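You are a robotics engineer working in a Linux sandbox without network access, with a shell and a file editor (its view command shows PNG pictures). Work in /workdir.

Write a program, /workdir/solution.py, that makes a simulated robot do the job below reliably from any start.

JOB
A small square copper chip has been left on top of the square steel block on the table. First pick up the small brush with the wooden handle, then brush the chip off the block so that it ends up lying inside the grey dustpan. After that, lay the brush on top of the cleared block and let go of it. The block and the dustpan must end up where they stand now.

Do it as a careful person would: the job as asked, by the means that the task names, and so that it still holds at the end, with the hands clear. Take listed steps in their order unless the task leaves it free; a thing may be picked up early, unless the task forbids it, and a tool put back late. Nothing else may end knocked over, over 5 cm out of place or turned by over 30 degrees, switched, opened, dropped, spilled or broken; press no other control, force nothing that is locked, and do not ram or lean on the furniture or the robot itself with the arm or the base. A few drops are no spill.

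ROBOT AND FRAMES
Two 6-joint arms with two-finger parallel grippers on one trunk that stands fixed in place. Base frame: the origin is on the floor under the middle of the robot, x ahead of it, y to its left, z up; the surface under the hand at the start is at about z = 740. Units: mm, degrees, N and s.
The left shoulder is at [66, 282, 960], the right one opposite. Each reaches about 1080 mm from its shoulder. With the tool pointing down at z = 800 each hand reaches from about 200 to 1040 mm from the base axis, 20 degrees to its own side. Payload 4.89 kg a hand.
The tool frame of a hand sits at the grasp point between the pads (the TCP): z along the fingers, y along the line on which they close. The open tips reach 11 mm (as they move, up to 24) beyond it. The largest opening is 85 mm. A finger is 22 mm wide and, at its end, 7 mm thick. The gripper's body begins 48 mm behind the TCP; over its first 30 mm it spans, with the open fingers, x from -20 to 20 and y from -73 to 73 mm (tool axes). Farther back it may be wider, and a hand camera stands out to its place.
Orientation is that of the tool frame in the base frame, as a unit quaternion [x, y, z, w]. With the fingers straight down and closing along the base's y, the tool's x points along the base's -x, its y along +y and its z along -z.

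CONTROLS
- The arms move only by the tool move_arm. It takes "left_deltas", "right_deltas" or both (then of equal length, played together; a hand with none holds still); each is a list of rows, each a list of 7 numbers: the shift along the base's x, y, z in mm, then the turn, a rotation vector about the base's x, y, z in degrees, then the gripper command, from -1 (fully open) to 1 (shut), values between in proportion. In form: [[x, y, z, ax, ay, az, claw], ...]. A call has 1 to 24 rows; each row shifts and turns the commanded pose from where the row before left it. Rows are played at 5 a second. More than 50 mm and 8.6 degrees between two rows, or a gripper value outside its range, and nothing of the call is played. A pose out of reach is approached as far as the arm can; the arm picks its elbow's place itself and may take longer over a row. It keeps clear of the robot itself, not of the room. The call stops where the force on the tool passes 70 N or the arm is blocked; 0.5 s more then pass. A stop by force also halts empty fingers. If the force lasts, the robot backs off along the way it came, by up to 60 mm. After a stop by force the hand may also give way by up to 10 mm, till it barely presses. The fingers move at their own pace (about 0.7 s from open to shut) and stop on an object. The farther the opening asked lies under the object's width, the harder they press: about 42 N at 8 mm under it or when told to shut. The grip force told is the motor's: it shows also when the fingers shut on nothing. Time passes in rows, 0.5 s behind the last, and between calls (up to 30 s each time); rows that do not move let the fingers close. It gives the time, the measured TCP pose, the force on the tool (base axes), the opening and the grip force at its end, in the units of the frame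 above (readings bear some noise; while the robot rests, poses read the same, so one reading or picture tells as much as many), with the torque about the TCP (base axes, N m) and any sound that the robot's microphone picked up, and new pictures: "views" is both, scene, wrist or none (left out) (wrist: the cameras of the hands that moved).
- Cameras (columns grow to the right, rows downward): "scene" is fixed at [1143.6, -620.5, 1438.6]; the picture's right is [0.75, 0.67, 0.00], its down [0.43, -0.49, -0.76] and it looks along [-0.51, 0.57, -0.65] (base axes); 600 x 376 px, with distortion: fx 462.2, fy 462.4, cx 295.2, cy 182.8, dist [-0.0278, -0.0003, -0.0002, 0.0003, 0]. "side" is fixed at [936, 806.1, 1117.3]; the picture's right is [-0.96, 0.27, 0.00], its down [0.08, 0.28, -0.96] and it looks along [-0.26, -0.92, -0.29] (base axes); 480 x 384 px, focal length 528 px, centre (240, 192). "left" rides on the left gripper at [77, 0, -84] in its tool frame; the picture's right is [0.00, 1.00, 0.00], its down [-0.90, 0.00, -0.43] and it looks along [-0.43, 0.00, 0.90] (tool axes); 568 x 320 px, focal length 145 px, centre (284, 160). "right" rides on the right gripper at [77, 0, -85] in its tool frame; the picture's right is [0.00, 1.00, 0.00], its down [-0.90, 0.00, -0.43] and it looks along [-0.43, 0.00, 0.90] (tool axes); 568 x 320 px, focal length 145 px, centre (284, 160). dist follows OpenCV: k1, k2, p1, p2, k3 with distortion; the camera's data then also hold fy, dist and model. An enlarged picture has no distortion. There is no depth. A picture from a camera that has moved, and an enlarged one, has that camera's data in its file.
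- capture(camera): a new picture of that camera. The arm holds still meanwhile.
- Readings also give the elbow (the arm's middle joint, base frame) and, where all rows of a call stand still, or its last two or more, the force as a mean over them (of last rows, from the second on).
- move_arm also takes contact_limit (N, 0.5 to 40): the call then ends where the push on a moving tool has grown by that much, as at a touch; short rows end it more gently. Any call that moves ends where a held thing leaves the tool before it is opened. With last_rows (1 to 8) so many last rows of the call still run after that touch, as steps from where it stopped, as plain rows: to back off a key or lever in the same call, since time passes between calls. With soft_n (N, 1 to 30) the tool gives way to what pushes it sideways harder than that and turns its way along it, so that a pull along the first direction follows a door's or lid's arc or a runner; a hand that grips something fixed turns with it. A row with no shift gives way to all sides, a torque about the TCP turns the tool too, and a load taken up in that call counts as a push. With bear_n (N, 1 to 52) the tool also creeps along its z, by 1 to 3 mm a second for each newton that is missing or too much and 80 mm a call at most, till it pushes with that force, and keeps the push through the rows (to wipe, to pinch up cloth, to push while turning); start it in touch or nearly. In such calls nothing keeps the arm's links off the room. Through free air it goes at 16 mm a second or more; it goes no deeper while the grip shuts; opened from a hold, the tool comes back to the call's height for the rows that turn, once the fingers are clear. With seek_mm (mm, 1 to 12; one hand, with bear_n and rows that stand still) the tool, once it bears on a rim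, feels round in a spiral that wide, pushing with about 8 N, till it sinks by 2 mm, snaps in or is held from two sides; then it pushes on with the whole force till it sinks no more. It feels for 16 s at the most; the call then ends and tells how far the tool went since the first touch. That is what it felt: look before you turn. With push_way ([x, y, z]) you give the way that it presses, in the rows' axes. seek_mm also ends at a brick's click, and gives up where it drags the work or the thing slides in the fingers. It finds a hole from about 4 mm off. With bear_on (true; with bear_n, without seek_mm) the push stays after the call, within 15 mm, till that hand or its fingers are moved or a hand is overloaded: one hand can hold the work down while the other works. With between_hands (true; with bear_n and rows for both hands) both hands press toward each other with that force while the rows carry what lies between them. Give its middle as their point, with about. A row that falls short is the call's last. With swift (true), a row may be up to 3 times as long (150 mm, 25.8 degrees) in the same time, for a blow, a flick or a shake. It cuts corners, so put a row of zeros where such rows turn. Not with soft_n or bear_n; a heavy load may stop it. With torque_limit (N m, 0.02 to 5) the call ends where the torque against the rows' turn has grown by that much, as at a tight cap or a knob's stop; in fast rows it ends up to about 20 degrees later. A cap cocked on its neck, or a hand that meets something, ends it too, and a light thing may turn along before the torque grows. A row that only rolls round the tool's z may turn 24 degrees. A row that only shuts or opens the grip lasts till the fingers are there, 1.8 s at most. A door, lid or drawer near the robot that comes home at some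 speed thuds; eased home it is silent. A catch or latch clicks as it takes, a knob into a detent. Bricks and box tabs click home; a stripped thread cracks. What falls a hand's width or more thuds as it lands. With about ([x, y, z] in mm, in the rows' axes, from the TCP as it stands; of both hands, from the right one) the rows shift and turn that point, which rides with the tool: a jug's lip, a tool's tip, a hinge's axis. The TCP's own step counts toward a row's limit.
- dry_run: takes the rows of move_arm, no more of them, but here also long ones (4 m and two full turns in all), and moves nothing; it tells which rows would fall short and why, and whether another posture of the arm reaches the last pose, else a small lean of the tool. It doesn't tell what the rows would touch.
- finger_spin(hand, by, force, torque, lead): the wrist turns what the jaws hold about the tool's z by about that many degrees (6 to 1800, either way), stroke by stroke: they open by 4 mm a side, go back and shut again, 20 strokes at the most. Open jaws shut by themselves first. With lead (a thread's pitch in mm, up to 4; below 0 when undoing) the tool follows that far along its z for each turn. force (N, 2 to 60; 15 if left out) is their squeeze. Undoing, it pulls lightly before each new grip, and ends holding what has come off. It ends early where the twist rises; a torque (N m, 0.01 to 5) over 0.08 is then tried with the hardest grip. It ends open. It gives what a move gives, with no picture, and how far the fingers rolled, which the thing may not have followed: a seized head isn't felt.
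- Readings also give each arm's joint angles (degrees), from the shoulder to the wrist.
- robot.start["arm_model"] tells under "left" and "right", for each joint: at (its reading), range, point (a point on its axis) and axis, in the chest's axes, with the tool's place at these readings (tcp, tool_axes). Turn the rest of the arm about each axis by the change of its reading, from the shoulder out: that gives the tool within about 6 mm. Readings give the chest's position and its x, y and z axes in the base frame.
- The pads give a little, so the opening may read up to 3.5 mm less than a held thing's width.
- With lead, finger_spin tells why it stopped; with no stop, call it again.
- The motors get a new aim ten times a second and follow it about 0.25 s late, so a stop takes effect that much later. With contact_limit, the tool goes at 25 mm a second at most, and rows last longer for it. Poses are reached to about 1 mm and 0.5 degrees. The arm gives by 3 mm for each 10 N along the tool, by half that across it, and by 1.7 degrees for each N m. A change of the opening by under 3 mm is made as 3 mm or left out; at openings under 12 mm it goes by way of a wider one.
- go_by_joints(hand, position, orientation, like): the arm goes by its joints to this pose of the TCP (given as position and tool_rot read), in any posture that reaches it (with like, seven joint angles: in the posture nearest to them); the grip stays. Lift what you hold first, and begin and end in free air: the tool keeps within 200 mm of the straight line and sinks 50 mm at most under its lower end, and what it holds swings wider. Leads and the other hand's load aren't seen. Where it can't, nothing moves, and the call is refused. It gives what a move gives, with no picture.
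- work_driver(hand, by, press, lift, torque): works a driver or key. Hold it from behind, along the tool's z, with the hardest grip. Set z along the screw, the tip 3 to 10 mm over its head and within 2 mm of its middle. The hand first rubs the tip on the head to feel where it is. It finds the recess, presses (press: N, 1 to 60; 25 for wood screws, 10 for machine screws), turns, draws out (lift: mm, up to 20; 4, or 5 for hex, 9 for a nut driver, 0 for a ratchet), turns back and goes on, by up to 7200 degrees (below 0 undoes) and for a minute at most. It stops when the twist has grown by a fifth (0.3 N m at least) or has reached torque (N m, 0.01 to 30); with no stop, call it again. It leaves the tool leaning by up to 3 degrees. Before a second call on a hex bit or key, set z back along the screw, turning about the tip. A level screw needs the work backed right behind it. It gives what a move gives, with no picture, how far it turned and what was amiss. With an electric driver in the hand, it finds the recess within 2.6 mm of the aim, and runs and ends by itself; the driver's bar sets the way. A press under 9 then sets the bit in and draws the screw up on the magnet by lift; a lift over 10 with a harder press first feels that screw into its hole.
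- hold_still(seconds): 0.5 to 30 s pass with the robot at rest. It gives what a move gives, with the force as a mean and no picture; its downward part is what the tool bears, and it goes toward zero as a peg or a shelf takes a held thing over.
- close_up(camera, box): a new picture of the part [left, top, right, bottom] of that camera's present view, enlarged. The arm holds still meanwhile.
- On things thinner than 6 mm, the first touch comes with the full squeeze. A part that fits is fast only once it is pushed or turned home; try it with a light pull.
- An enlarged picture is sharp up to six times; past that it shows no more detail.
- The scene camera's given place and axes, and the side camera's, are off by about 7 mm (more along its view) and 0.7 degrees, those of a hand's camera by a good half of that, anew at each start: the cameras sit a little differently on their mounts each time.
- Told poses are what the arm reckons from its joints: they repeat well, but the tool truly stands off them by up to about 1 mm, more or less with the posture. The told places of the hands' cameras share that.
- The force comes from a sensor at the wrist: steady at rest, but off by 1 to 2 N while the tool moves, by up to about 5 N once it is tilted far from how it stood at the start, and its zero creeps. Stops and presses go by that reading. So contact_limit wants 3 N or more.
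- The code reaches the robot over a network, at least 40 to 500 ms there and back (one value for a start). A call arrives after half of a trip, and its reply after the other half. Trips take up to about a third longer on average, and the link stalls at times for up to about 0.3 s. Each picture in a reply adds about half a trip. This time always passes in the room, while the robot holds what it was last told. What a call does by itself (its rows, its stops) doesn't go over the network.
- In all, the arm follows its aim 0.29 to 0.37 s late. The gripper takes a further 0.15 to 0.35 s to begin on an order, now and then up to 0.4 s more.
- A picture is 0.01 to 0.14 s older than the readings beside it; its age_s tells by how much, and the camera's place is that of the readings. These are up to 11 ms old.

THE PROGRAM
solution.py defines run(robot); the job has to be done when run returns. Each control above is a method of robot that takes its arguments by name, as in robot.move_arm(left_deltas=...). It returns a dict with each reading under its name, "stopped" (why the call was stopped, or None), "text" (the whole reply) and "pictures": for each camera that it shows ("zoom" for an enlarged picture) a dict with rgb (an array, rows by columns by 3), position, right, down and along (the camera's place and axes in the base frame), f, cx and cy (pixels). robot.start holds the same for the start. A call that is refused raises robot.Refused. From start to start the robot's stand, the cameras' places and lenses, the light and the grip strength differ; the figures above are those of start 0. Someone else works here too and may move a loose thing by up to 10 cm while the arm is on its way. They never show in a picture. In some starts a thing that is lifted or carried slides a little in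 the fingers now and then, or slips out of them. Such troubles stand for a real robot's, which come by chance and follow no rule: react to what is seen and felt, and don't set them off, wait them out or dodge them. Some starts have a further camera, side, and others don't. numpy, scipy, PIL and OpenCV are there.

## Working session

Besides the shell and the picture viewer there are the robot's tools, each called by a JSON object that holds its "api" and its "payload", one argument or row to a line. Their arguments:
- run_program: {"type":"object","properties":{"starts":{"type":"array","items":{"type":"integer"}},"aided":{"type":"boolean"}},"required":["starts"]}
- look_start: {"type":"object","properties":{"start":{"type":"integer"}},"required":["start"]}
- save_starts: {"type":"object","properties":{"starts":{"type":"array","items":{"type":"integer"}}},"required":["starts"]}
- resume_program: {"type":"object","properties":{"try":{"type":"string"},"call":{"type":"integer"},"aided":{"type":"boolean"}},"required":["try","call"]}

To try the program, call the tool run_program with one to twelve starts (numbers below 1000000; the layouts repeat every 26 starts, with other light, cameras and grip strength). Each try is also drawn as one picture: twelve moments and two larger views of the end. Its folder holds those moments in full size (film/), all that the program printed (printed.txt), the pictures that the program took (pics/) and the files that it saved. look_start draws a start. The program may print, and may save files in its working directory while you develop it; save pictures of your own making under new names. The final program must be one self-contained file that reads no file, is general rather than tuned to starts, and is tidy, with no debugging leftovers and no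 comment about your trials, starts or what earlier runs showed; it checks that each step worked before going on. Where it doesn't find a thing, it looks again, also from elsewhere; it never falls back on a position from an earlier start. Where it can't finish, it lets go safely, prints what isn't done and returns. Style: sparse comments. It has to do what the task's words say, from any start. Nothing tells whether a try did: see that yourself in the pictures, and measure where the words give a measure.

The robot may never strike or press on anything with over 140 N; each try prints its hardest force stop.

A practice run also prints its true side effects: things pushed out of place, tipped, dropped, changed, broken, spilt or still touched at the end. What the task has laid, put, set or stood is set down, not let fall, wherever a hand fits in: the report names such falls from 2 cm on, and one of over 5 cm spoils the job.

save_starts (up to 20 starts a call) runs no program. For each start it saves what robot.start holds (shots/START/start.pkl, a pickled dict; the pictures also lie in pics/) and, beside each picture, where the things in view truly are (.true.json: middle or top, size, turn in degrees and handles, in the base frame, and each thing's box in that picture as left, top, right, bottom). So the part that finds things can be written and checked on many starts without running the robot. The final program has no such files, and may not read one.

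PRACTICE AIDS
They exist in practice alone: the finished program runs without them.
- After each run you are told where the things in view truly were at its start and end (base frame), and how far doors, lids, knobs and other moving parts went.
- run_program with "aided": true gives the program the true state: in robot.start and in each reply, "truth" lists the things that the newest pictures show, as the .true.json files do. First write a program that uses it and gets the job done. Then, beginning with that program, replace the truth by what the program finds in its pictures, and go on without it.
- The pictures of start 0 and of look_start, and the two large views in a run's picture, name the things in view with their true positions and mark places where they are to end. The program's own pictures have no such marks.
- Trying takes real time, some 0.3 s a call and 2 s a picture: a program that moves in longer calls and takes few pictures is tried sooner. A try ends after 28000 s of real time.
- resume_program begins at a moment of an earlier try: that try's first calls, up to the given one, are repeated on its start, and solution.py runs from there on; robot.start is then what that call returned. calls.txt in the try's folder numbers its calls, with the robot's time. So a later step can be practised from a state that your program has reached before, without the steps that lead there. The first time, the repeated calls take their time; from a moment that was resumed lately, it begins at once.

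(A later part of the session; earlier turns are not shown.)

```bash
cd /workdir; cat > /tmp/ls.py <<'E'
import json,pickle,glob
for s in range(40):
    T={}
    for f in glob.glob(f'shots/{s}/pics/*.true.json'):
        for t in json.load(open(f))['things']:
            T[(t['name'],'top' in t)]=t
    print(s)
    for k in sorted(T):
        t=T[k]
        print('   ',k[0],t.get('centre',t.get('top')),t['size'],t['yaw'],t.get('tilt'),t.get('foot_top_z'),t.get('handles'))
E
python3 /tmp/ls.py
```

```text
0
    brass brush [780.0, 185.0, 750.0] [18.0, 170.0, 21.0] -180.0 0 [740.0, 761.0] [[780.0, 220.0, 751.0]]
    copper offcut [800.0, -30.0, 773.0] [30.0, 30.0, 7.0] 90.0 0 [770.0, 777.0] None
    dustpan [900.0, -308.0, 772.0] [343.0, 245.0, 64.0] 90.0 0 [740.0, 804.0] [[900.0, -426.0, 789.0]]
    dustpan [900.0, -270.0, 745.0] [143.0, 202.0] 90.0 None None None
    steel bench block [800.0, -30.0, 755.0] [120.0, 120.0, 30.0] 90.0 0 [740.0, 770.0] None
1
    brass brush [780.0, 285.0, 750.0] [18.0, 170.0, 21.0] -180.0 0 [740.0, 761.0] [[780.0, 320.0, 751.0]]
    copper offcut [800.0, 70.0, 773.0] [30.0, 30.0, 7.0] 90.0 0 [770.0, 777.0] None
    dustpan [900.0, -208.0, 772.0] [343.0, 245.0, 64.0] 90.0 0 [740.0, 804.0] [[900.0, -327.0, 789.0]]
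    dustpan [900.0, -170.0, 745.0] [143.0, 202.0] 90.0 None None None
    steel bench block [800.0, 70.0, 755.0] [120.0, 120.0, 30.0] 90.0 0 [740.0, 770.0] None
2
    brass brush [780.0, 235.0, 750.0] [18.0, 170.0, 21.0] -180.0 0 [740.0, 761.0] [[780.0, 270.0, 751.0]]
    copper offcut [800.0, 20.0, 773.0] [30.0, 30.0, 7.0] 90.0 0 [770.0, 777.0] None
    dustpan [900.0, -258.0, 772.0] [343.0, 245.0, 64.0] 90.0 0 [740.0, 804.0] [[900.0, -377.0, 789.0]]
    dustpan [900.0, -220.0, 745.0] [143.0, 202.0] 90.0 None None None
    steel bench block [800.0, 20.0, 755.0] [120.0, 120.0, 30.0] 90.0 0 [740.0, 770.0] None
3
    brass brush [780.0, 185.0, 750.0] [18.0, 170.0, 21.0] -180.0 0 [740.0, 761.0] [[780.0, 220.0, 751.0]]
    copper offcut [800.0, -30.0, 773.0] [30.0, 30.0, 7.0] 90.0 0 [770.0, 777.0] None
    dustpan [900.0, -270.0, 745.0] [143.0, 202.0] 90.0 None None None
    steel bench block [800.0, -30.0, 755.0] [120.0, 120.0, 30.0] 90.0 0 [740.0, 770.0] None
4
    brass brush [780.0, 285.0, 750.0] [18.0, 170.0, 21.0] -180.0 0 [740.0, 761.0] [[780.0, 320.0, 751.0]]
    copper offcut [800.0, 70.0, 773.0] [30.0, 30.0, 7.0] 90.0 0 [770.0, 777.0] None
    dustpan [900.0, -208.0, 772.0] [343.0, 245.0, 64.0] 90.0 0 [740.0, 804.0] [[900.0, -326.0, 789.0]]
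    dustpan [900.0, -170.0, 745.0] [143.0, 202.0] 90.0 None None None
    steel bench block [800.0, 70.0, 755.0] [120.0, 120.0, 30.0] 90.0 0 [740.0, 770.0] None
5
    brass brush [780.0, 235.0, 750.0] [18.0, 170.0, 21.0] -180.0 0 [740.0, 761.0] [[780.0, 270.0, 751.0]]
    copper offcut [800.0, 20.0, 773.0] [30.0, 30.0, 7.0] 90.0 0 [770.0, 777.0] None
    dustpan [900.0, -258.0, 772.0] [343.0, 245.0, 64.0] 90.0 0 [740.0, 804.0] [[900.0, -377.0, 789.0]]
    dustpan [900.0, -220.0, 745.0] [143.0, 202.0] 90.0 None None None
    steel bench block [800.0, 20.0, 755.0] [120.0, 120.0, 30.0] 90.0 0 [740.0, 770.0] None
6
    brass brush [780.0, 185.0, 750.0] [18.0, 170.0, 21.0] -180.0 0 [740.0, 761.0] [[780.0, 220.0, 751.0]]
    copper offcut [800.0, -30.0, 773.0] [30.0, 30.0, 7.0] 90.0 0 [770.0, 777.0] None
    dustpan [900.0, -308.0, 772.0] [343.0, 245.0, 64.0] 90.0 0 [740.0, 804.0] [[900.0, -427.0, 789.0]]
    dustpan [900.0, -270.0, 745.0] [143.0, 202.0] 90.0 None None None
    steel bench block [800.0, -30.0, 755.0] [120.0, 120.0, 30.0] 90.0 0 [740.0, 770.0] None
7
    brass brush [780.0, 285.0, 750.0] [18.0, 170.0, 21.0] -180.0 0 [740.0, 761.0] [[780.0, 320.0, 751.0]]
    copper offcut [800.0, 70.0, 773.0] [30.0, 30.0, 7.0] 90.0 0 [770.0, 777.0] None
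    dustpan [900.0, -170.0, 745.0] [143.0, 202.0] 90.0 None None None
    steel bench block [800.0, 70.0, 755.0] [120.0, 120.0, 30.0] 90.0 0 [740.0, 770.0] None
8
    brass brush [780.0, 235.0, 750.0] [18.0, 170.0, 21.0] -180.0 0 [740.0, 761.0] [[780.0, 270.0, 751.0]]
    copper offcut [800.0, 20.0, 773.0] [30.0, 30.0, 7.0] 90.0 0 [770.0, 777.0] None
    dustpan [900.0, -258.0, 772.0] [343.0, 245.0, 64.0] 90.0 0 [740.0, 804.0] [[900.0, -377.0, 789.0]]
    dustpan [900.0, -220.0, 745.0] [143.0, 202.0] 90.0 None None None
    steel bench block [800.0, 20.0, 755.0] [120.0, 120.0, 30.0] 90.0 0 [740.0, 770.0] None
9
    brass brush [780.0, 185.0, 750.0] [18.0, 170.0, 21.0] -180.0 0 [740.0, 761.0] [[780.0, 220.0, 751.0]]
    copper offcut [800.0, -30.0, 773.0] [30.0, 30.0, 7.0] 90.0 0 [770.0, 777.0] None
    dustpan [900.0, -270.0, 745.0] [143.0, 202.0] 90.0 None None None
    steel bench block [800.0, -30.0, 755.0] [120.0, 120.0, 30.0] 90.0 0 [740.0, 770.0] None
10
    brass brush [780.0, 285.0, 750.0] [18.0, 170.0, 21.0] -180.0 0 [740.0, 761.0] [[780.0, 320.0, 751.0]]
    copper offcut [800.0, 70.0, 773.0] [30.0, 30.0, 7.0] 90.0 0 [770.0, 777.0] None
    dustpan [900.0, -208.0, 772.0] [343.0, 245.0, 64.0] 90.0 0 [740.0, 804.0] [[900.0, -327.0, 789.0]]
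    dustpan [900.0, -170.0, 745.0] [143.0, 202.0] 90.0 None None None
    steel bench block [800.0, 70.0, 755.0] [120.0, 120.0, 30.0] 90.0 0 [740.0, 770.0] None
11
    brass brush [780.0, 235.0, 750.0] [18.0, 170.0, 21.0] -180.0 0 [740.0, 761.0] [[780.0, 270.0, 751.0]]
    copper offcut [800.0, 20.0, 773.0] [30.0, 30.0, 7.0] 90.0 0 [770.0, 777.0] None
    dustpan [900.0, -258.0, 772.0] [343.0, 245.0, 64.0] 90.0 0 [740.0, 804.0] [[900.0, -377.0, 789.0]]
    dustpan [900.0, -220.0, 745.0] [143.0, 202.0] 90.0 None None None
    steel bench block [800.0, 20.0, 755.0] [120.0, 120.0, 30.0] 90.0 0 [740.0, 770.0] None
12
    brass brush [780.0, 285.0, 750.0] [18.0, 170.0, 21.0] -180.0 0 [740.0, 761.0] [[780.0, 320.0, 751.0]]
    copper offcut [800.0, 70.0, 773.0] [30.0, 30.0, 7.0] 90.0 0 [770.0, 777.0] None
    dustpan [900.0, -170.0, 745.0] [143.0, 202.0] 90.0 None None None
    steel bench block [800.0, 70.0, 755.0] [120.0, 120.0, 30.0] 90.0 0 [740.0, 770.0] None
13
    brass brush [780.0, 235.0, 750.0] [18.0, 170.0, 21.0] -180.0 0 [740.0, 761.0] [[780.0, 270.0, 751.0]]
    copper offcut [800.0, 20.0, 773.0] [30.0, 30.0, 7.0] 90.0 0 [770.0, 777.0] None
    dustpan [900.0, -258.0, 772.0] [343.0, 245.0, 64.0] 90.0 0 [740.0, 804.0] [[900.0, -377.0, 789.0]]
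    dustpan [900.0, -220.0, 745.0] [143.0, 202.0] 90.0 None None None
    steel bench block [800.0, 20.0, 755.0] [120.0, 120.0, 30.0] 90.0 0 [740.0, 770.0] None
14
    brass brush [780.0, 285.0, 750.0] [18.0, 170.0, 21.0] -180.0 0 [740.0, 761.0] [[780.0, 320.0, 751.0]]
    copper offcut [800.0, 70.0, 773.0] [30.0, 30.0, 7.0] 90.0 0 [770.0, 777.0] None
    dustpan [900.0, -170.0, 745.0] [143.0, 202.0] 90.0 None None None
    steel bench block [800.0, 70.0, 755.0] [120.0, 120.0, 30.0] 90.0 0 [740.0, 770.0] None
15
    brass brush [780.0, 235.0, 750.0] [18.0, 170.0, 21.0] -180.0 0 [740.0, 761.0] [[780.0, 270.0, 751.0]]
    copper offcut [800.0, 20.0, 773.0] [30.0, 30.0, 7.0] 90.0 0 [770.0, 777.0] None
    dustpan [900.0, -258.0, 772.0] [343.0, 245.0, 64.0] 90.0 0 [740.0, 804.0] [[900.0, -377.0, 789.0]]
    dustpan [900.0, -220.0, 745.0] [143.0, 202.0] 90.0 None None None
    steel bench block [800.0, 20.0, 755.0] [120.0, 120.0, 30.0] 90.0 0 [740.0, 770.0] None
16
    brass brush [780.0, 235.0, 750.0] [18.0, 170.0, 21.0] -180.0 0 [740.0, 761.0] [[780.0, 270.0, 751.0]]
    copper offcut [800.0, 20.0, 773.0] [30.0, 30.0, 7.0] 90.0 0 [770.0, 777.0] None
    dustpan [900.0, -258.0, 772.0] [343.0, 245.0, 64.0] 90.0 0 [740.0, 804.0] [[900.0, -376.0, 789.0]]
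    dustpan [900.0, -220.0, 745.0] [143.0, 202.0] 90.0 None None None
    steel bench block [800.0, 20.0, 755.0] [120.0, 120.0, 30.0] 90.0 0 [740.0, 770.0] None
17
    brass brush [780.0, 235.0, 750.0] [18.0, 170.0, 21.0] -180.0 0 [740.0, 761.0] [[780.0, 270.0, 751.0]]
    copper offcut [800.0, 20.0, 773.0] [30.0, 30.0, 7.0] 90.0 0 [770.0, 777.0] None
    dustpan [900.0, -220.0, 745.0] [143.0, 202.0] 90.0 None None None
    steel bench block [800.0, 20.0, 755.0] [120.0, 120.0, 30.0] 90.0 0 [740.0, 770.0] None
18
    brass brush [780.0, 235.0, 750.0] [18.0, 170.0, 21.0] -180.0 0 [740.0, 761.0] [[780.0, 270.0, 751.0]]
    copper offcut [800.0, 20.0, 773.0] [30.0, 30.0, 7.0] 90.0 0 [770.0, 777.0] None
    dustpan [900.0, -258.0, 772.0] [343.0, 245.0, 64.0] 90.0 0 [740.0, 804.0] [[900.0, -377.0, 789.0]]
    dustpan [900.0, -220.0, 745.0] [143.0, 202.0] 90.0 None None None
    steel bench block [800.0, 20.0, 755.0] [120.0, 120.0, 30.0] 90.0 0 [740.0, 770.0] None
19
    brass brush [780.0, 235.0, 750.0] [18.0, 170.0, 21.0] -180.0 0 [740.0, 761.0] [[780.0, 270.0, 751.0]]
    copper offcut [800.0, 20.0, 773.0] [30.0, 30.0, 7.0] 90.0 0 [770.0, 777.0] None
    dustpan [900.0, -220.0, 745.0] [143.0, 202.0] 90.0 None None None
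    steel bench block [800.0, 20.0, 755.0] [120.0, 120.0, 30.0] 90.0 0 [740.0, 770.0] None
20
    brass brush [780.0, 235.0, 750.0] [18.0, 170.0, 21.0] -180.0 0 [740.0, 761.0] [[780.0, 270.0, 751.0]]
    copper offcut [800.0, 20.0, 773.0] [30.0, 30.0, 7.0] 90.0 0 [770.0, 777.0] None
    dustpan [900.0, -258.0, 772.0] [343.0, 245.0, 64.0] 90.0 0 [740.0, 804.0] [[900.0, -377.0, 789.0]]
    dustpan [900.0, -220.0, 745.0] [143.0, 202.0] 90.0 None None None
    steel bench block [800.0, 20.0, 755.0] [120.0, 120.0, 30.0] 90.0 0 [740.0, 770.0] None
21
    brass brush [780.0, 235.0, 750.0] [18.0, 170.0, 21.0] -180.0 0 [740.0, 761.0] [[780.0, 270.0, 751.0]]
    copper offcut [800.0, 20.0, 773.0] [30.0, 30.0, 7.0] 90.0 0 [770.0, 777.0] None
    dustpan [900.0, -258.0, 772.0] [343.0, 245.0, 64.0] 90.0 0 [740.0, 804.0] [[900.0, -377.0, 789.0]]
    dustpan [900.0, -220.0, 745.0] [143.0, 202.0] 90.0 None None None
    steel bench block [800.0, 20.0, 755.0] [120.0, 120.0, 30.0] 90.0 0 [740.0, 770.0] None
22
    brass brush [780.0, 235.0, 750.0] [18.0, 170.0, 21.0] -180.0 0 [740.0, 761.0] [[780.0, 270.0, 751.0]]
    copper offcut [800.0, 20.0, 773.0] [30.0, 30.0, 7.0] 90.0 0 [770.0, 777.0] None
    dustpan [900.0, -220.0, 745.0] [143.0, 202.0] 90.0 None None None
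    steel bench block [800.0, 20.0, 755.0] [120.0, 120.0, 30.0] 90.0 0 [740.0, 770.0] None
23
    brass brush [780.0, 235.0, 750.0] [18.0, 170.0, 21.0] -180.0 0 [740.0, 761.0] [[780.0, 270.0, 751.0]]
    copper offcut [800.0, 20.0, 773.0] [30.0, 30.0, 7.0] 90.0 0 [770.0, 777.0] None
    dustpan [900.0, -258.0, 772.0] [343.0, 245.0, 64.0] 90.0 0 [740.0, 804.0] [[900.0, -377.0, 789.0]]
    dustpan [900.0, -220.0, 745.0] [143.0, 202.0] 90.0 None None None
    steel bench block [800.0, 20.0, 755.0] [120.0, 120.0, 30.0] 90.0 0 [740.0, 770.0] None
24
    brass brush [780.0, 235.0, 750.0] [18.0, 170.0, 21.0] -180.0 0 [740.0, 761.0] [[780.0, 270.0, 751.0]]
    copper offcut [800.0, 20.0, 773.0] [30.0, 30.0, 7.0] 90.0 0 [770.0, 777.0] None
    dustpan [900.0, -220.0, 745.0] [143.0, 202.0] 90.0 None None None
    steel bench block [800.0, 20.0, 755.0] [120.0, 120.0, 30.0] 90.0 0 [740.0, 770.0] None
25
    brass brush [780.0, 235.0, 750.0] [18.0, 170.0, 21.0] -180.0 0 [740.0, 761.0] [[780.0, 270.0, 751.0]]
    copper offcut [800.0, 20.0, 773.0] [30.0, 30.0, 7.0] 90.0 0 [770.0, 777.0] None
    dustpan [900.0, -258.0, 772.0] [343.0, 245.0, 64.0] 90.0 0 [740.0, 804.0] [[900.0, -377.0, 789.0]]
    dustpan [900.0, -220.0, 745.0] [143.0, 202.0] 90.0 None None None
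    steel bench block [800.0, 20.0, 755.0] [120.0, 120.0, 30.0] 90.0 0 [740.0, 770.0] None
26
    brass brush [780.0, 185.0, 750.0] [18.0, 170.0, 21.0] -180.0 0 [740.0, 761.0] [[780.0, 220.0, 751.0]]
    copper offcut [800.0, -30.0, 773.0] [30.0, 30.0, 7.0] 90.0 0 [770.0, 777.0] None
    dustpan [900.0, -308.0, 772.0] [343.0, 245.0, 64.0] 90.0 0 [740.0, 804.0] [[900.0, -426.0, 789.0]]
    dustpan [900.0, -270.0, 745.0] [143.0, 202.0] 90.0 None None None
    steel bench block [800.0, -30.0, 755.0] [120.0, 120.0, 30.0] 90.0 0 [740.0, 770.0] None
27
    brass brush [780.0, 285.0, 750.0] [18.0, 170.0, 21.0] -180.0 0 [740.0, 761.0] [[780.0, 320.0, 751.0]]
    copper offcut [800.0, 70.0, 773.0] [30.0, 30.0, 7.0] 90.0 0 [770.0, 777.0] None
    dustpan [900.0, -208.0, 772.0] [343.0, 245.0, 64.0] 90.0 0 [740.0, 804.0] [[900.0, -327.0, 789.0]]
    dustpan [900.0, -170.0, 745.0] [143.0, 202.0] 90.0 None None None
    steel bench block [800.0, 70.0, 755.0] [120.0, 120.0, 30.0] 90.0 0 [740.0, 770.0] None
28
    brass brush [780.0, 235.0, 750.0] [18.0, 170.0, 21.0] -180.0 0 [740.0, 761.0] [[780.0, 270.0, 751.0]]
    copper offcut [800.0, 20.0, 773.0] [30.0, 30.0, 7.0] 90.0 0 [770.0, 777.0] None
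    dustpan [900.0, -258.0, 772.0] [343.0, 245.0, 64.0] 90.0 0 [740.0, 804.0] [[900.0, -376.0, 789.0]]
    dustpan [900.0, -220.0, 745.0] [143.0, 202.0] 90.0 None None None
    steel bench block [800.0, 20.0, 755.0] [120.0, 120.0, 30.0] 90.0 0 [740.0, 770.0] None
29
    brass brush [780.0, 185.0, 750.0] [18.0, 170.0, 21.0] -180.0 0 [740.0, 761.0] [[780.0, 220.0, 751.0]]
    copper offcut [800.0, -30.0, 773.0] [30.0, 30.0, 7.0] 90.0 0 [770.0, 777.0] None
    dustpan [900.0, -308.0, 772.0] [343.0, 245.0, 64.0] 90.0 0 [740.0, 804.0] [[900.0, -426.0, 789.0]]
    dustpan [900.0, -270.0, 745.0] [143.0, 202.0] 90.0 None None None
    steel bench block [800.0, -30.0, 755.0] [120.0, 120.0, 30.0] 90.0 0 [740.0, 770.0] None
30
    brass brush [780.0, 285.0, 750.0] [18.0, 170.0, 21.0] -180.0 0 [740.0, 761.0] [[780.0, 320.0, 751.0]]
    copper offcut [800.0, 70.0, 773.0] [30.0, 30.0, 7.0] 90.0 0 [770.0, 777.0] None
    dustpan [900.0, -208.0, 772.0] [343.0, 245.0, 64.0] 90.0 0 [740.0, 804.0] [[900.0, -327.0, 789.0]]
    dustpan [900.0, -170.0, 745.0] [143.0, 202.0] 90.0 None None None
    steel bench block [800.0, 70.0, 755.0] [120.0, 120.0, 30.0] 90.0 0 [740.0, 770.0] None
31
    brass brush [780.0, 235.0, 750.0] [18.0, 170.0, 21.0] -180.0 0 [740.0, 761.0] [[780.0, 270.0, 751.0]]
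    copper offcut [800.0, 20.0, 773.0] [30.0, 30.0, 7.0] 90.0 0 [770.0, 777.0] None
    dustpan [900.0, -258.0, 772.0] [343.0, 245.0, 64.0] 90.0 0 [740.0, 804.0] [[900.0, -377.0, 789.0]]
    dustpan [900.0, -220.0, 745.0] [143.0, 202.0] 90.0 None None None
    steel bench block [800.0, 20.0, 755.0] [120.0, 120.0, 30.0] 90.0 0 [740.0, 770.0] None
32
    brass brush [780.0, 185.0, 750.0] [18.0, 170.0, 21.0] -180.0 0 [740.0, 761.0] [[780.0, 220.0, 751.0]]
    copper offcut [800.0, -30.0, 773.0] [30.0, 30.0, 7.0] 90.0 0 [770.0, 777.0] None
    dustpan [900.0, -308.0, 772.0] [343.0, 245.0, 64.0] 90.0 0 [740.0, 804.0] [[900.0, -427.0, 789.0]]
    dustpan [900.0, -270.0, 745.0] [143.0, 202.0] 90.0 None None None
    steel bench block [800.0, -30.0, 755.0] [120.0, 120.0, 30.0] 90.0 0 [740.0, 770.0] None
33
    brass brush [780.0, 285.0, 750.0] [18.0, 170.0, 21.0] -180.0 0 [740.0, 761.0] [[780.0, 320.0, 751.0]]
    copper offcut [800.0, 70.0, 773.0] [30.0, 30.0, 7.0] 90.0 0 [770.0, 777.0] None
    dustpan [900.0, -170.0, 745.0] [143.0, 202.0] 90.0 None None None
    steel bench block [800.0, 70.0, 755.0] [120.0, 120.0, 30.0] 90.0 0 [740.0, 770.0] None
34
    brass brush [780.0, 235.0, 750.0] [18.0, 170.0, 21.0] -180.0 0 [740.0, 761.0] [[780.0, 270.0, 751.0]]
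    copper offcut [800.0, 20.0, 773.0] [30.0, 30.0, 7.0] 90.0 0 [770.0, 777.0] None
    dustpan [900.0, -258.0, 772.0] [343.0, 245.0, 64.0] 90.0 0 [740.0, 804.0] [[900.0, -377.0, 789.0]]
    dustpan [900.0, -220.0, 745.0] [143.0, 202.0] 90.0 None None None
    steel bench block [800.0, 20.0, 755.0] [120.0, 120.0, 30.0] 90.0 0 [740.0, 770.0] None
35
    brass brush [780.0, 185.0, 750.0] [18.0, 170.0, 21.0] -180.0 0 [740.0, 761.0] [[780.0, 220.0, 751.0]]
    copper offcut [800.0, -30.0, 773.0] [30.0, 30.0, 7.0] 90.0 0 [770.0, 777.0] None
    dustpan [900.0, -308.0, 772.0] [343.0, 245.0, 64.0] 90.0 0 [740.0, 804.0] [[900.0, -426.0, 789.0]]
    dustpan [900.0, -270.0, 745.0] [143.0, 202.0] 90.0 None None None
    steel bench block [800.0, -30.0, 755.0] [120.0, 120.0, 30.0] 90.0 0 [740.0, 770.0] None
36
    brass brush [780.0, 285.0, 750.0] [18.0, 170.0, 21.0] -180.0 0 [740.0, 761.0] [[780.0, 320.0, 751.0]]
    copper offcut [800.0, 70.0, 773.0] [30.0, 30.0, 7.0] 90.0 0 [770.0, 777.0] None
    dustpan [900.0, -170.0, 745.0] [143.0, 202.0] 90.0 None None None
    steel bench block [800.0, 70.0, 755.0] [120.0, 120.0, 30.0] 90.0 0 [740.0, 770.0] None
37
    brass brush [780.0, 235.0, 750.0] [18.0, 170.0, 21.0] -180.0 0 [740.0, 761.0] [[780.0, 270.0, 751.0]]
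    copper offcut [800.0, 20.0, 773.0] [30.0, 30.0, 7.0] 90.0 0 [770.0, 777.0] None
    dustpan [900.0, -258.0, 772.0] [343.0, 245.0, 64.0] 90.0 0 [740.0, 804.0] [[900.0, -377.0, 789.0]]
    dustpan [900.0, -220.0, 745.0] [143.0, 202.0] 90.0 None None None
    steel bench block [800.0, 20.0, 755.0] [120.0, 120.0, 30.0] 90.0 0 [740.0, 770.0] None
38
    brass brush [780.0, 285.0, 750.0] [18.0, 170.0, 21.0] -180.0 0 [740.0, 761.0] [[780.0, 320.0, 751.0]]
    copper offcut [800.0, 70.0, 773.0] [30.0, 30.0, 7.0] 90.0 0 [770.0, 777.0] None
    dustpan [900.0, -208.0, 772.0] [343.0, 245.0, 64.0] 90.0 0 [740.0, 804.0] [[900.0, -327.0, 789.0]]
    dustpan [900.0, -170.0, 745.0] [143.0, 202.0] 90.0 None None None
    steel bench block [800.0, 70.0, 755.0] [120.0, 120.0, 30.0] 90.0 0 [740.0, 770.0] None
39
    brass brush [780.0, 235.0, 750.0] [18.0, 170.0, 21.0] -180.0 0 [740.0, 761.0] [[780.0, 270.0, 751.0]]
    copper offcut [800.0, 20.0, 773.0] [30.0, 30.0, 7.0] 90.0 0 [770.0, 777.0] None
    dustpan [900.0, -258.0, 772.0] [343.0, 245.0, 64.0] 90.0 0 [740.0, 804.0] [[900.0, -376.0, 789.0]]
    dustpan [900.0, -220.0, 745.0] [143.0, 202.0] 90.0 None None None
    steel bench block [800.0, 20.0, 755.0] [120.0, 120.0, 30.0] 90.0 0 [740.0, 770.0] None
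```

```bash
cd /workdir; mkdir -p view; cat > /tmp/mont.py <<'E'
import pickle,numpy as np,cv2
for g in range(4):
    ims=[]
    for s in range(g*9,g*9+9):
        d=pickle.load(open(f'shots/{s}/start.pkl','rb'))
        im=d['pictures']['scene']['rgb'].copy()
        im=cv2.resize(im,(600,376))
        cv2.putText(im,str(s),(5,25),0,0.9,(255,0,0),2)
        ims.append(im)
    M=np.vstack([np.hstack(ims[i*3:i*3+3]) for i in range(3)])
    cv2.imwrite(f'view/scene{g}.png',M[:,:,::-1])
E
python3 /tmp/mont.py
```

```text
(no output)
```

View /workdir/view/scene0.png

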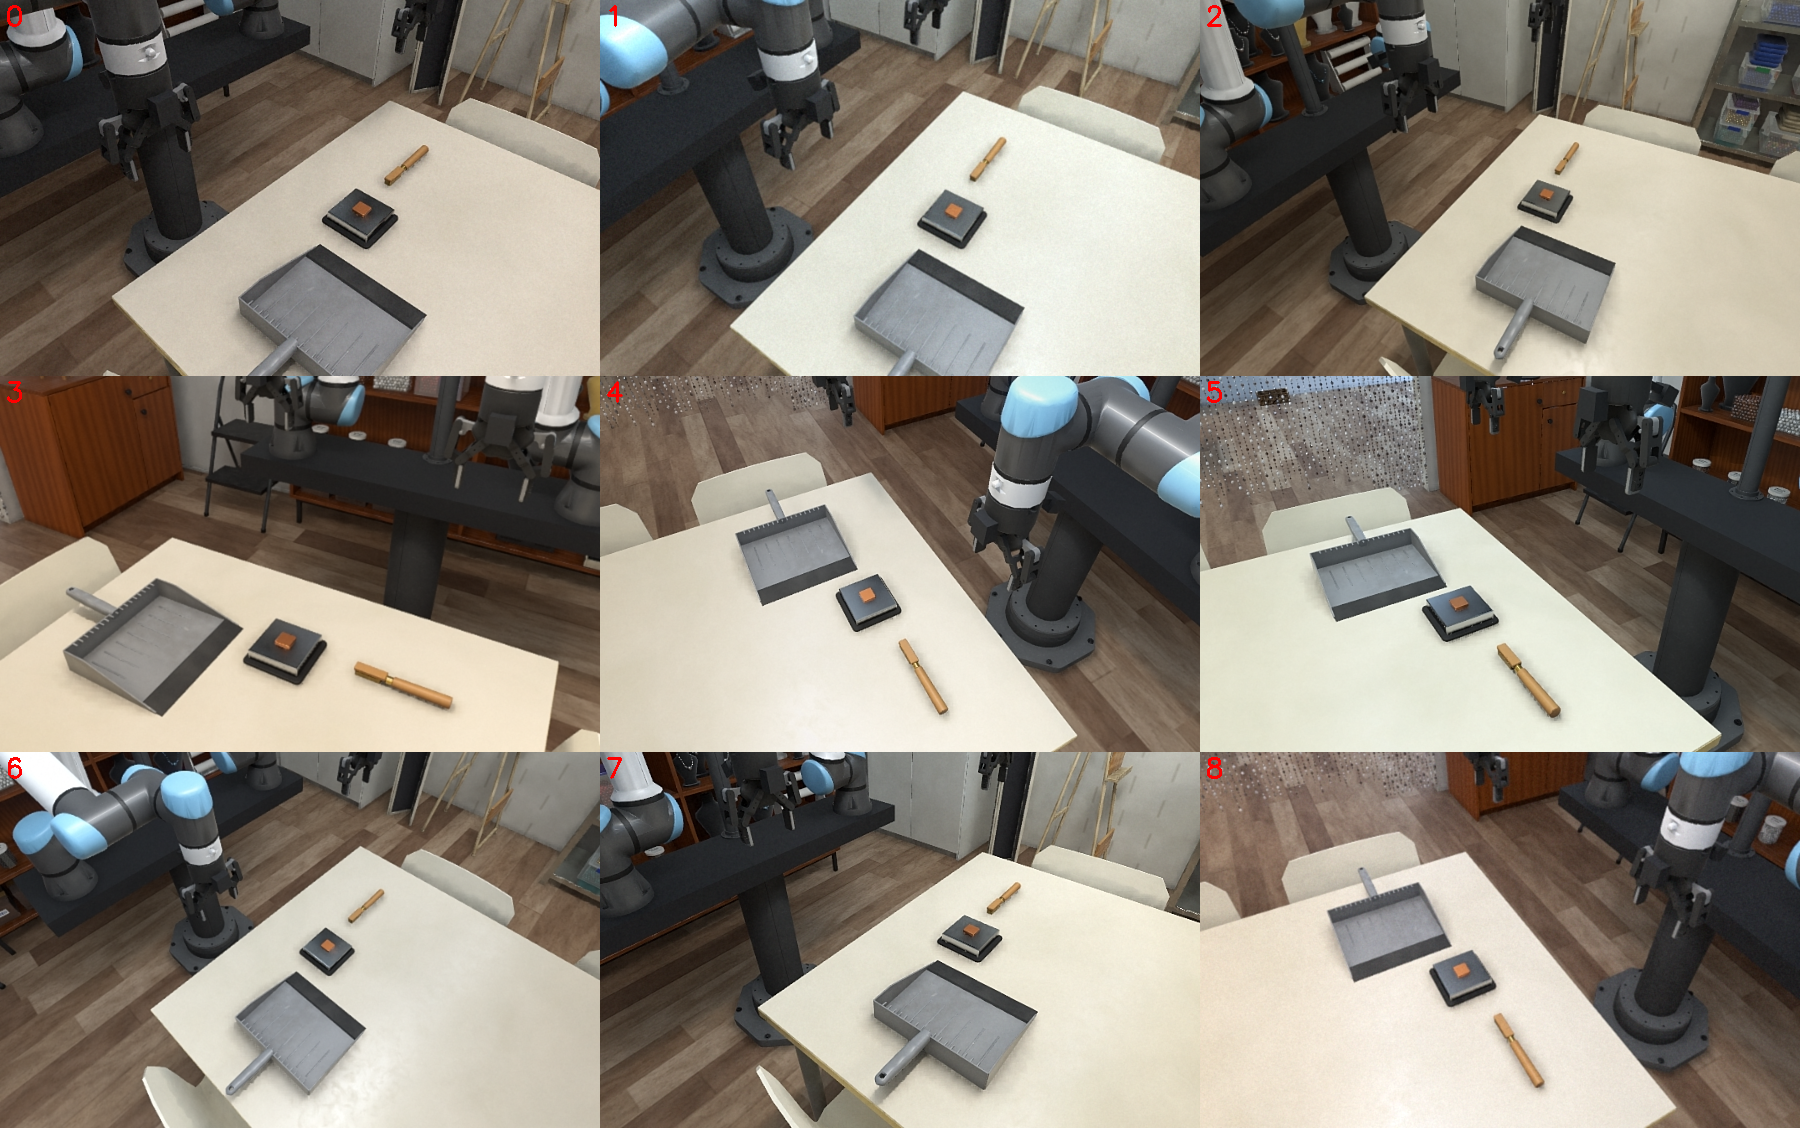

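View /workdir/view/scene1.png

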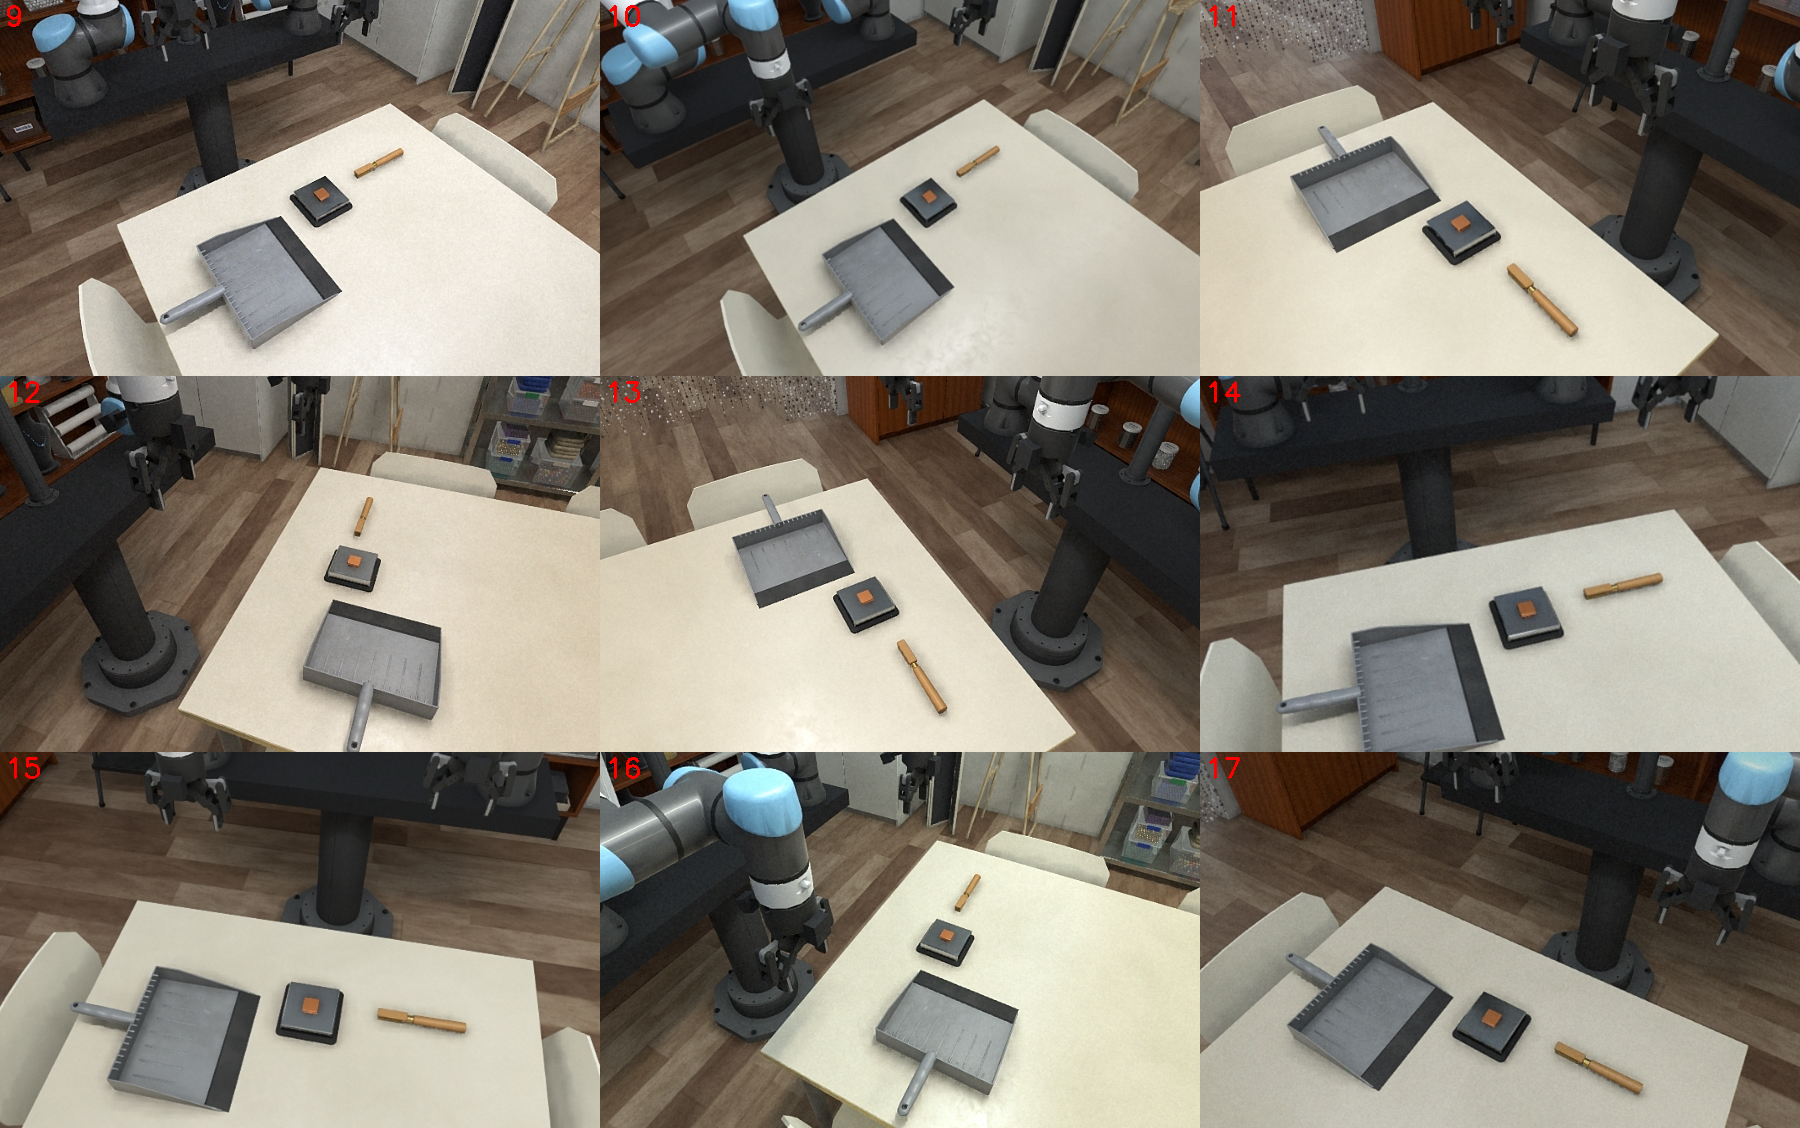

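View /workdir/view/scene2.png

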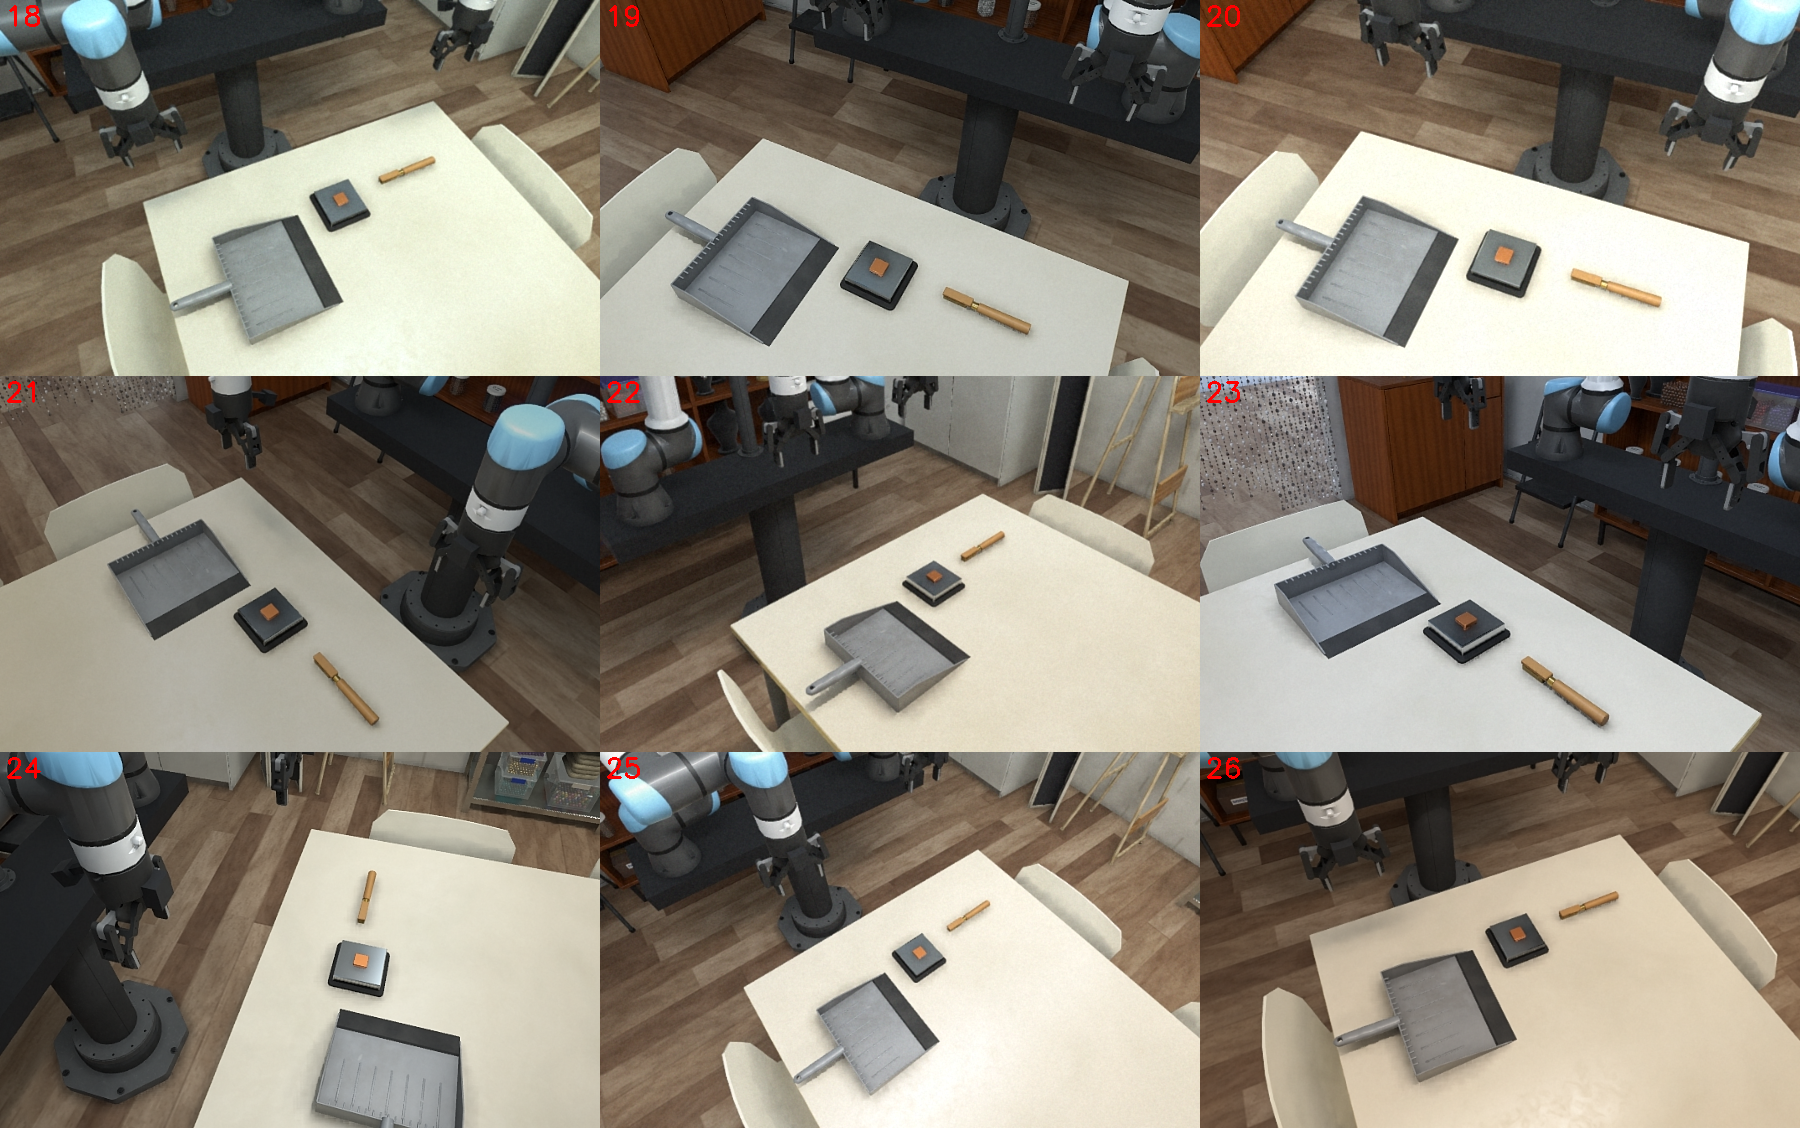

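```bash
cd /workdir; cat > solution.py <<'E'
import numpy as np, cv2, json, pickle
from scipy.spatial.transform import Rotation as Rot
def proj(c,P):
    d=np.array(P,float)-c['position']
    z=d@c['along']
    return c['cx']+c['f']*(d@c['right'])/z, c['cy']+c['f']*(d@c['down'])/z
def run(robot):
    s=robot.start
    print(s.keys())
    print(json.dumps(s['truth']))
    T={t['name']:t for t in s['truth'] if 'centre' in t} if isinstance(s['truth'],list) else None
    n=0
    def zoom(cam,c,P,w,name):
        u,v=proj(c,P)
        r=robot.close_up(camera=cam,box=[int(u-w),int(v-w*0.66),int(u+w),int(v+w*0.66)])
        z=r['pictures']['zoom']
        print(name,{k:(x.shape if k=='rgb' else x) for k,x in z.items()}, r.get('clock'))
        cv2.imwrite(name+'.png',z['rgb'][:,:,::-1])
    for cam in('scene','side'):
        c=s['pictures'][cam]
        zoom(cam,c,T['brass brush']['centre'],50,cam+'_brush')
        zoom(cam,c,T['steel bench block']['centre'],50,cam+'_block')
        zoom(cam,c,[850,-150,745],70,cam+'_pan')
E
```

```text
(no output)
```

{"api": "run_program", "payload": {
  "starts": [3],
  "aided": true
}}

```text
start 3: the program ran to its end; ended at 1 s after 6 calls; force stops 0; side effects: none; picture: runs/003_start3/film.png
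truly, at the start (base frame, mm): brass brush middle [780.0, 185.0, 750.0], turned -180.0 degrees; copper offcut middle [800.0, -30.0, 773.0], turned 90.0 degrees; dustpan top [900.0, -270.0, 745.0], turned 90.0 degrees; steel bench block middle [800.0, -30.0, 755.0], turned 90.0 degrees
truly, at the end (base frame, mm): brass brush middle [780.0, 185.0, 750.0], turned -180.0 degrees; copper offcut middle [800.0, -30.0, 773.0], turned 90.0 degrees; dustpan top [900.0, -270.0, 745.0], turned 90.0 degrees; steel bench block middle [800.0, -30.0, 755.0], turned 90.0 degrees
ct_force', 'left_moment', 'left_width', 'left_finger_force', 'left_joint angles', 'left_elbow', 'right_position', 'right_tool_rot', 'right_contact_force', 'right_moment', 'right_width', 'right_finger_force', 'right_joint angles', 'right_elbow', 'chest position', 'chest axes', 'truth', 'pictures', 'arm_model'])
[{"name": "brass brush", "centre": [780.0, 185.0, 750.0], "size": [18.0, 170.0, 21.0], "yaw": -180.0, "tilt": 0, "foot_top_z": [740.0, 761.0], "handles": [[780.0, 220.0, 751.0]]}, {"name": "copper offcut", "centre": [800.0, -30.0, 773.0], "size": [30.0, 30.0, 7.0], "yaw": 90.0, "tilt": 0, "foot_top_z": [770.0, 777.0]}, {"name": "dustpan", "top": [900.0, -270.0, 745.0], "size": [143.0, 202.0], "yaw": 90.0}, {"name": "steel bench block", "centre": [800.0, -30.0, 755.0], "size": [120.0, 120.0, 30.0], "yaw": 90.0, "tilt": 0, "foot_top_z": [740.0, 770.0]}]
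scene_brush {'position': array([1384.8,  313.5, 1415.2]), 'right': array([-0.4732,  0.881 ,  0.    ]), 'down': array([ 0.4948,  0.2658, -0.8273]), 'along': array([-0.7288, -0.3915, -0.5617]), 'f': 2847.6, 'cx': -271.6, 'cy': -527.0, 'age_s': 0.035, 'rgb': (377, 600, 3)} None
scene_block {'position': array([1384.8,  313.5, 1415.2]), 'right': array([-0.4732,  0.881 ,  0.    ]), 'down': array([ 0.4948,  0.2658, -0.8273]), 'along': array([-0.7288, -0.3915, -0.5617]), 'f': 2865.6, 'cx': 380.8, 'cy': -319.4, 'age_s': 0.025, 'rgb': (377, 600, 3)} None
scene_pan {'position': array([1384.8,  313.5, 1415.2]), 'right': array([-0.4732,  0.881 ,  0.    ]), 'down': array([ 0.4948,  0.2658, -0.8273]), 'along': array([-0.7288, -0.3915, -0.5617]), 'f': 2049.8, 'cx': 639.6, 'cy': -171.5, 'age_s': 0.048, 'rgb': (377, 600, 3)} None
side_brush {'position': array([1075.9, -826.7, 1101.3]), 'right': array([0.8847, 0.4662, 0.    ]), 'down': array([ 0.1507, -0.2859, -0.9463]), 'along': array([-0.4412,  0.8372, -0.3232]), 'f': 2213.8, 'cx': -182.4, 'cy': 196.8, 'age_s': 0.029, 'rgb': (384, 480, 3)} None
side_block {'position': array([1075.9, -826.7, 1101.3]), 'right': array([0.8847, 0.4662, 0.    ]), 'down': array([ 0.1507, -0.2859, -0.9463]), 'along': array([-0.4412,  0.8372, -0.3232]), 'f': 2213.8, 'cx': -72.0, 'cy': 52.8, 'age_s': 0.029, 'rgb': (384, 480, 3)} None
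side_pan {'position': array([1075.9, -826.7, 1101.3]), 'right': array([0.8847, 0.4662, 0.    ]), 'down': array([ 0.1507, -0.2859, -0.9463]), 'along': array([-0.4412,  0.8372, -0.3232]), 'f': 1581.3, 'cx': 6.9, 'cy': -27.4, 'age_s': 0.019, 'rgb': (384, 480, 3)} None
```

```bash
cd /workdir; ls -R runs/003_start3 | head -50; cat > /tmp/m.py <<'E'
import sys,cv2,numpy as np
# m.py out cols width files...
out,cols,w=sys.argv[1],int(sys.argv[2]),int(sys.argv[3])
ims=[cv2.imread(f) for f in sys.argv[4:]]
ims=[cv2.resize(i,(w,int(i.shape[0]*w/i.shape[1])),interpolation=cv2.INTER_AREA if w<i.shape[1] else cv2.INTER_CUBIC) for i in ims]
h=max(i.shape[0] for i in ims)
ims=[cv2.copyMakeBorder(i,0,h-i.shape[0],0,0,cv2.BORDER_CONSTANT) for i in ims]
for i,f in zip(ims,sys.argv[4:]): cv2.putText(i,f.split('/')[-1][:-4],(3,14),0,0.5,(0,0,255),1)
while len(ims)%cols: ims.append(np.zeros_like(ims[0]))
cv2.imwrite(out,np.vstack([np.hstack(ims[i:i+cols]) for i in range(0,len(ims),cols)]))
E
cp /tmp/m.py m.py; python3 m.py view/a.png 3 600 runs/003_start3/s*_*.png
```

```text
runs/003_start3:
calls.txt
film
film.png
pics
printed.txt
scene_block.png
scene_brush.png
scene_pan.png
side_block.png
side_brush.png
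side_pan.png
solution.py

runs/003_start3/film:
00_0s.png
01_0s.png
02_0s.png
03_0s.png
04_0s.png
05_0s.png
06_1s.png
07_1s.png
08_1s.png
09_1s.png
10_1s.png
11_1s.png

runs/003_start3/pics:
000_left.json
000_left.png
000_right.json
000_right.png
000_scene.json
000_scene.png
000_side.json
000_side.png
001_zoom.json
001_zoom.png
002_zoom.json
002_zoom.png
003_zoom.json
003_zoom.png
004_zoom.json
004_zoom.png
005_zoom.json
005_zoom.png
006_zoom.json
006_zoom.png
```

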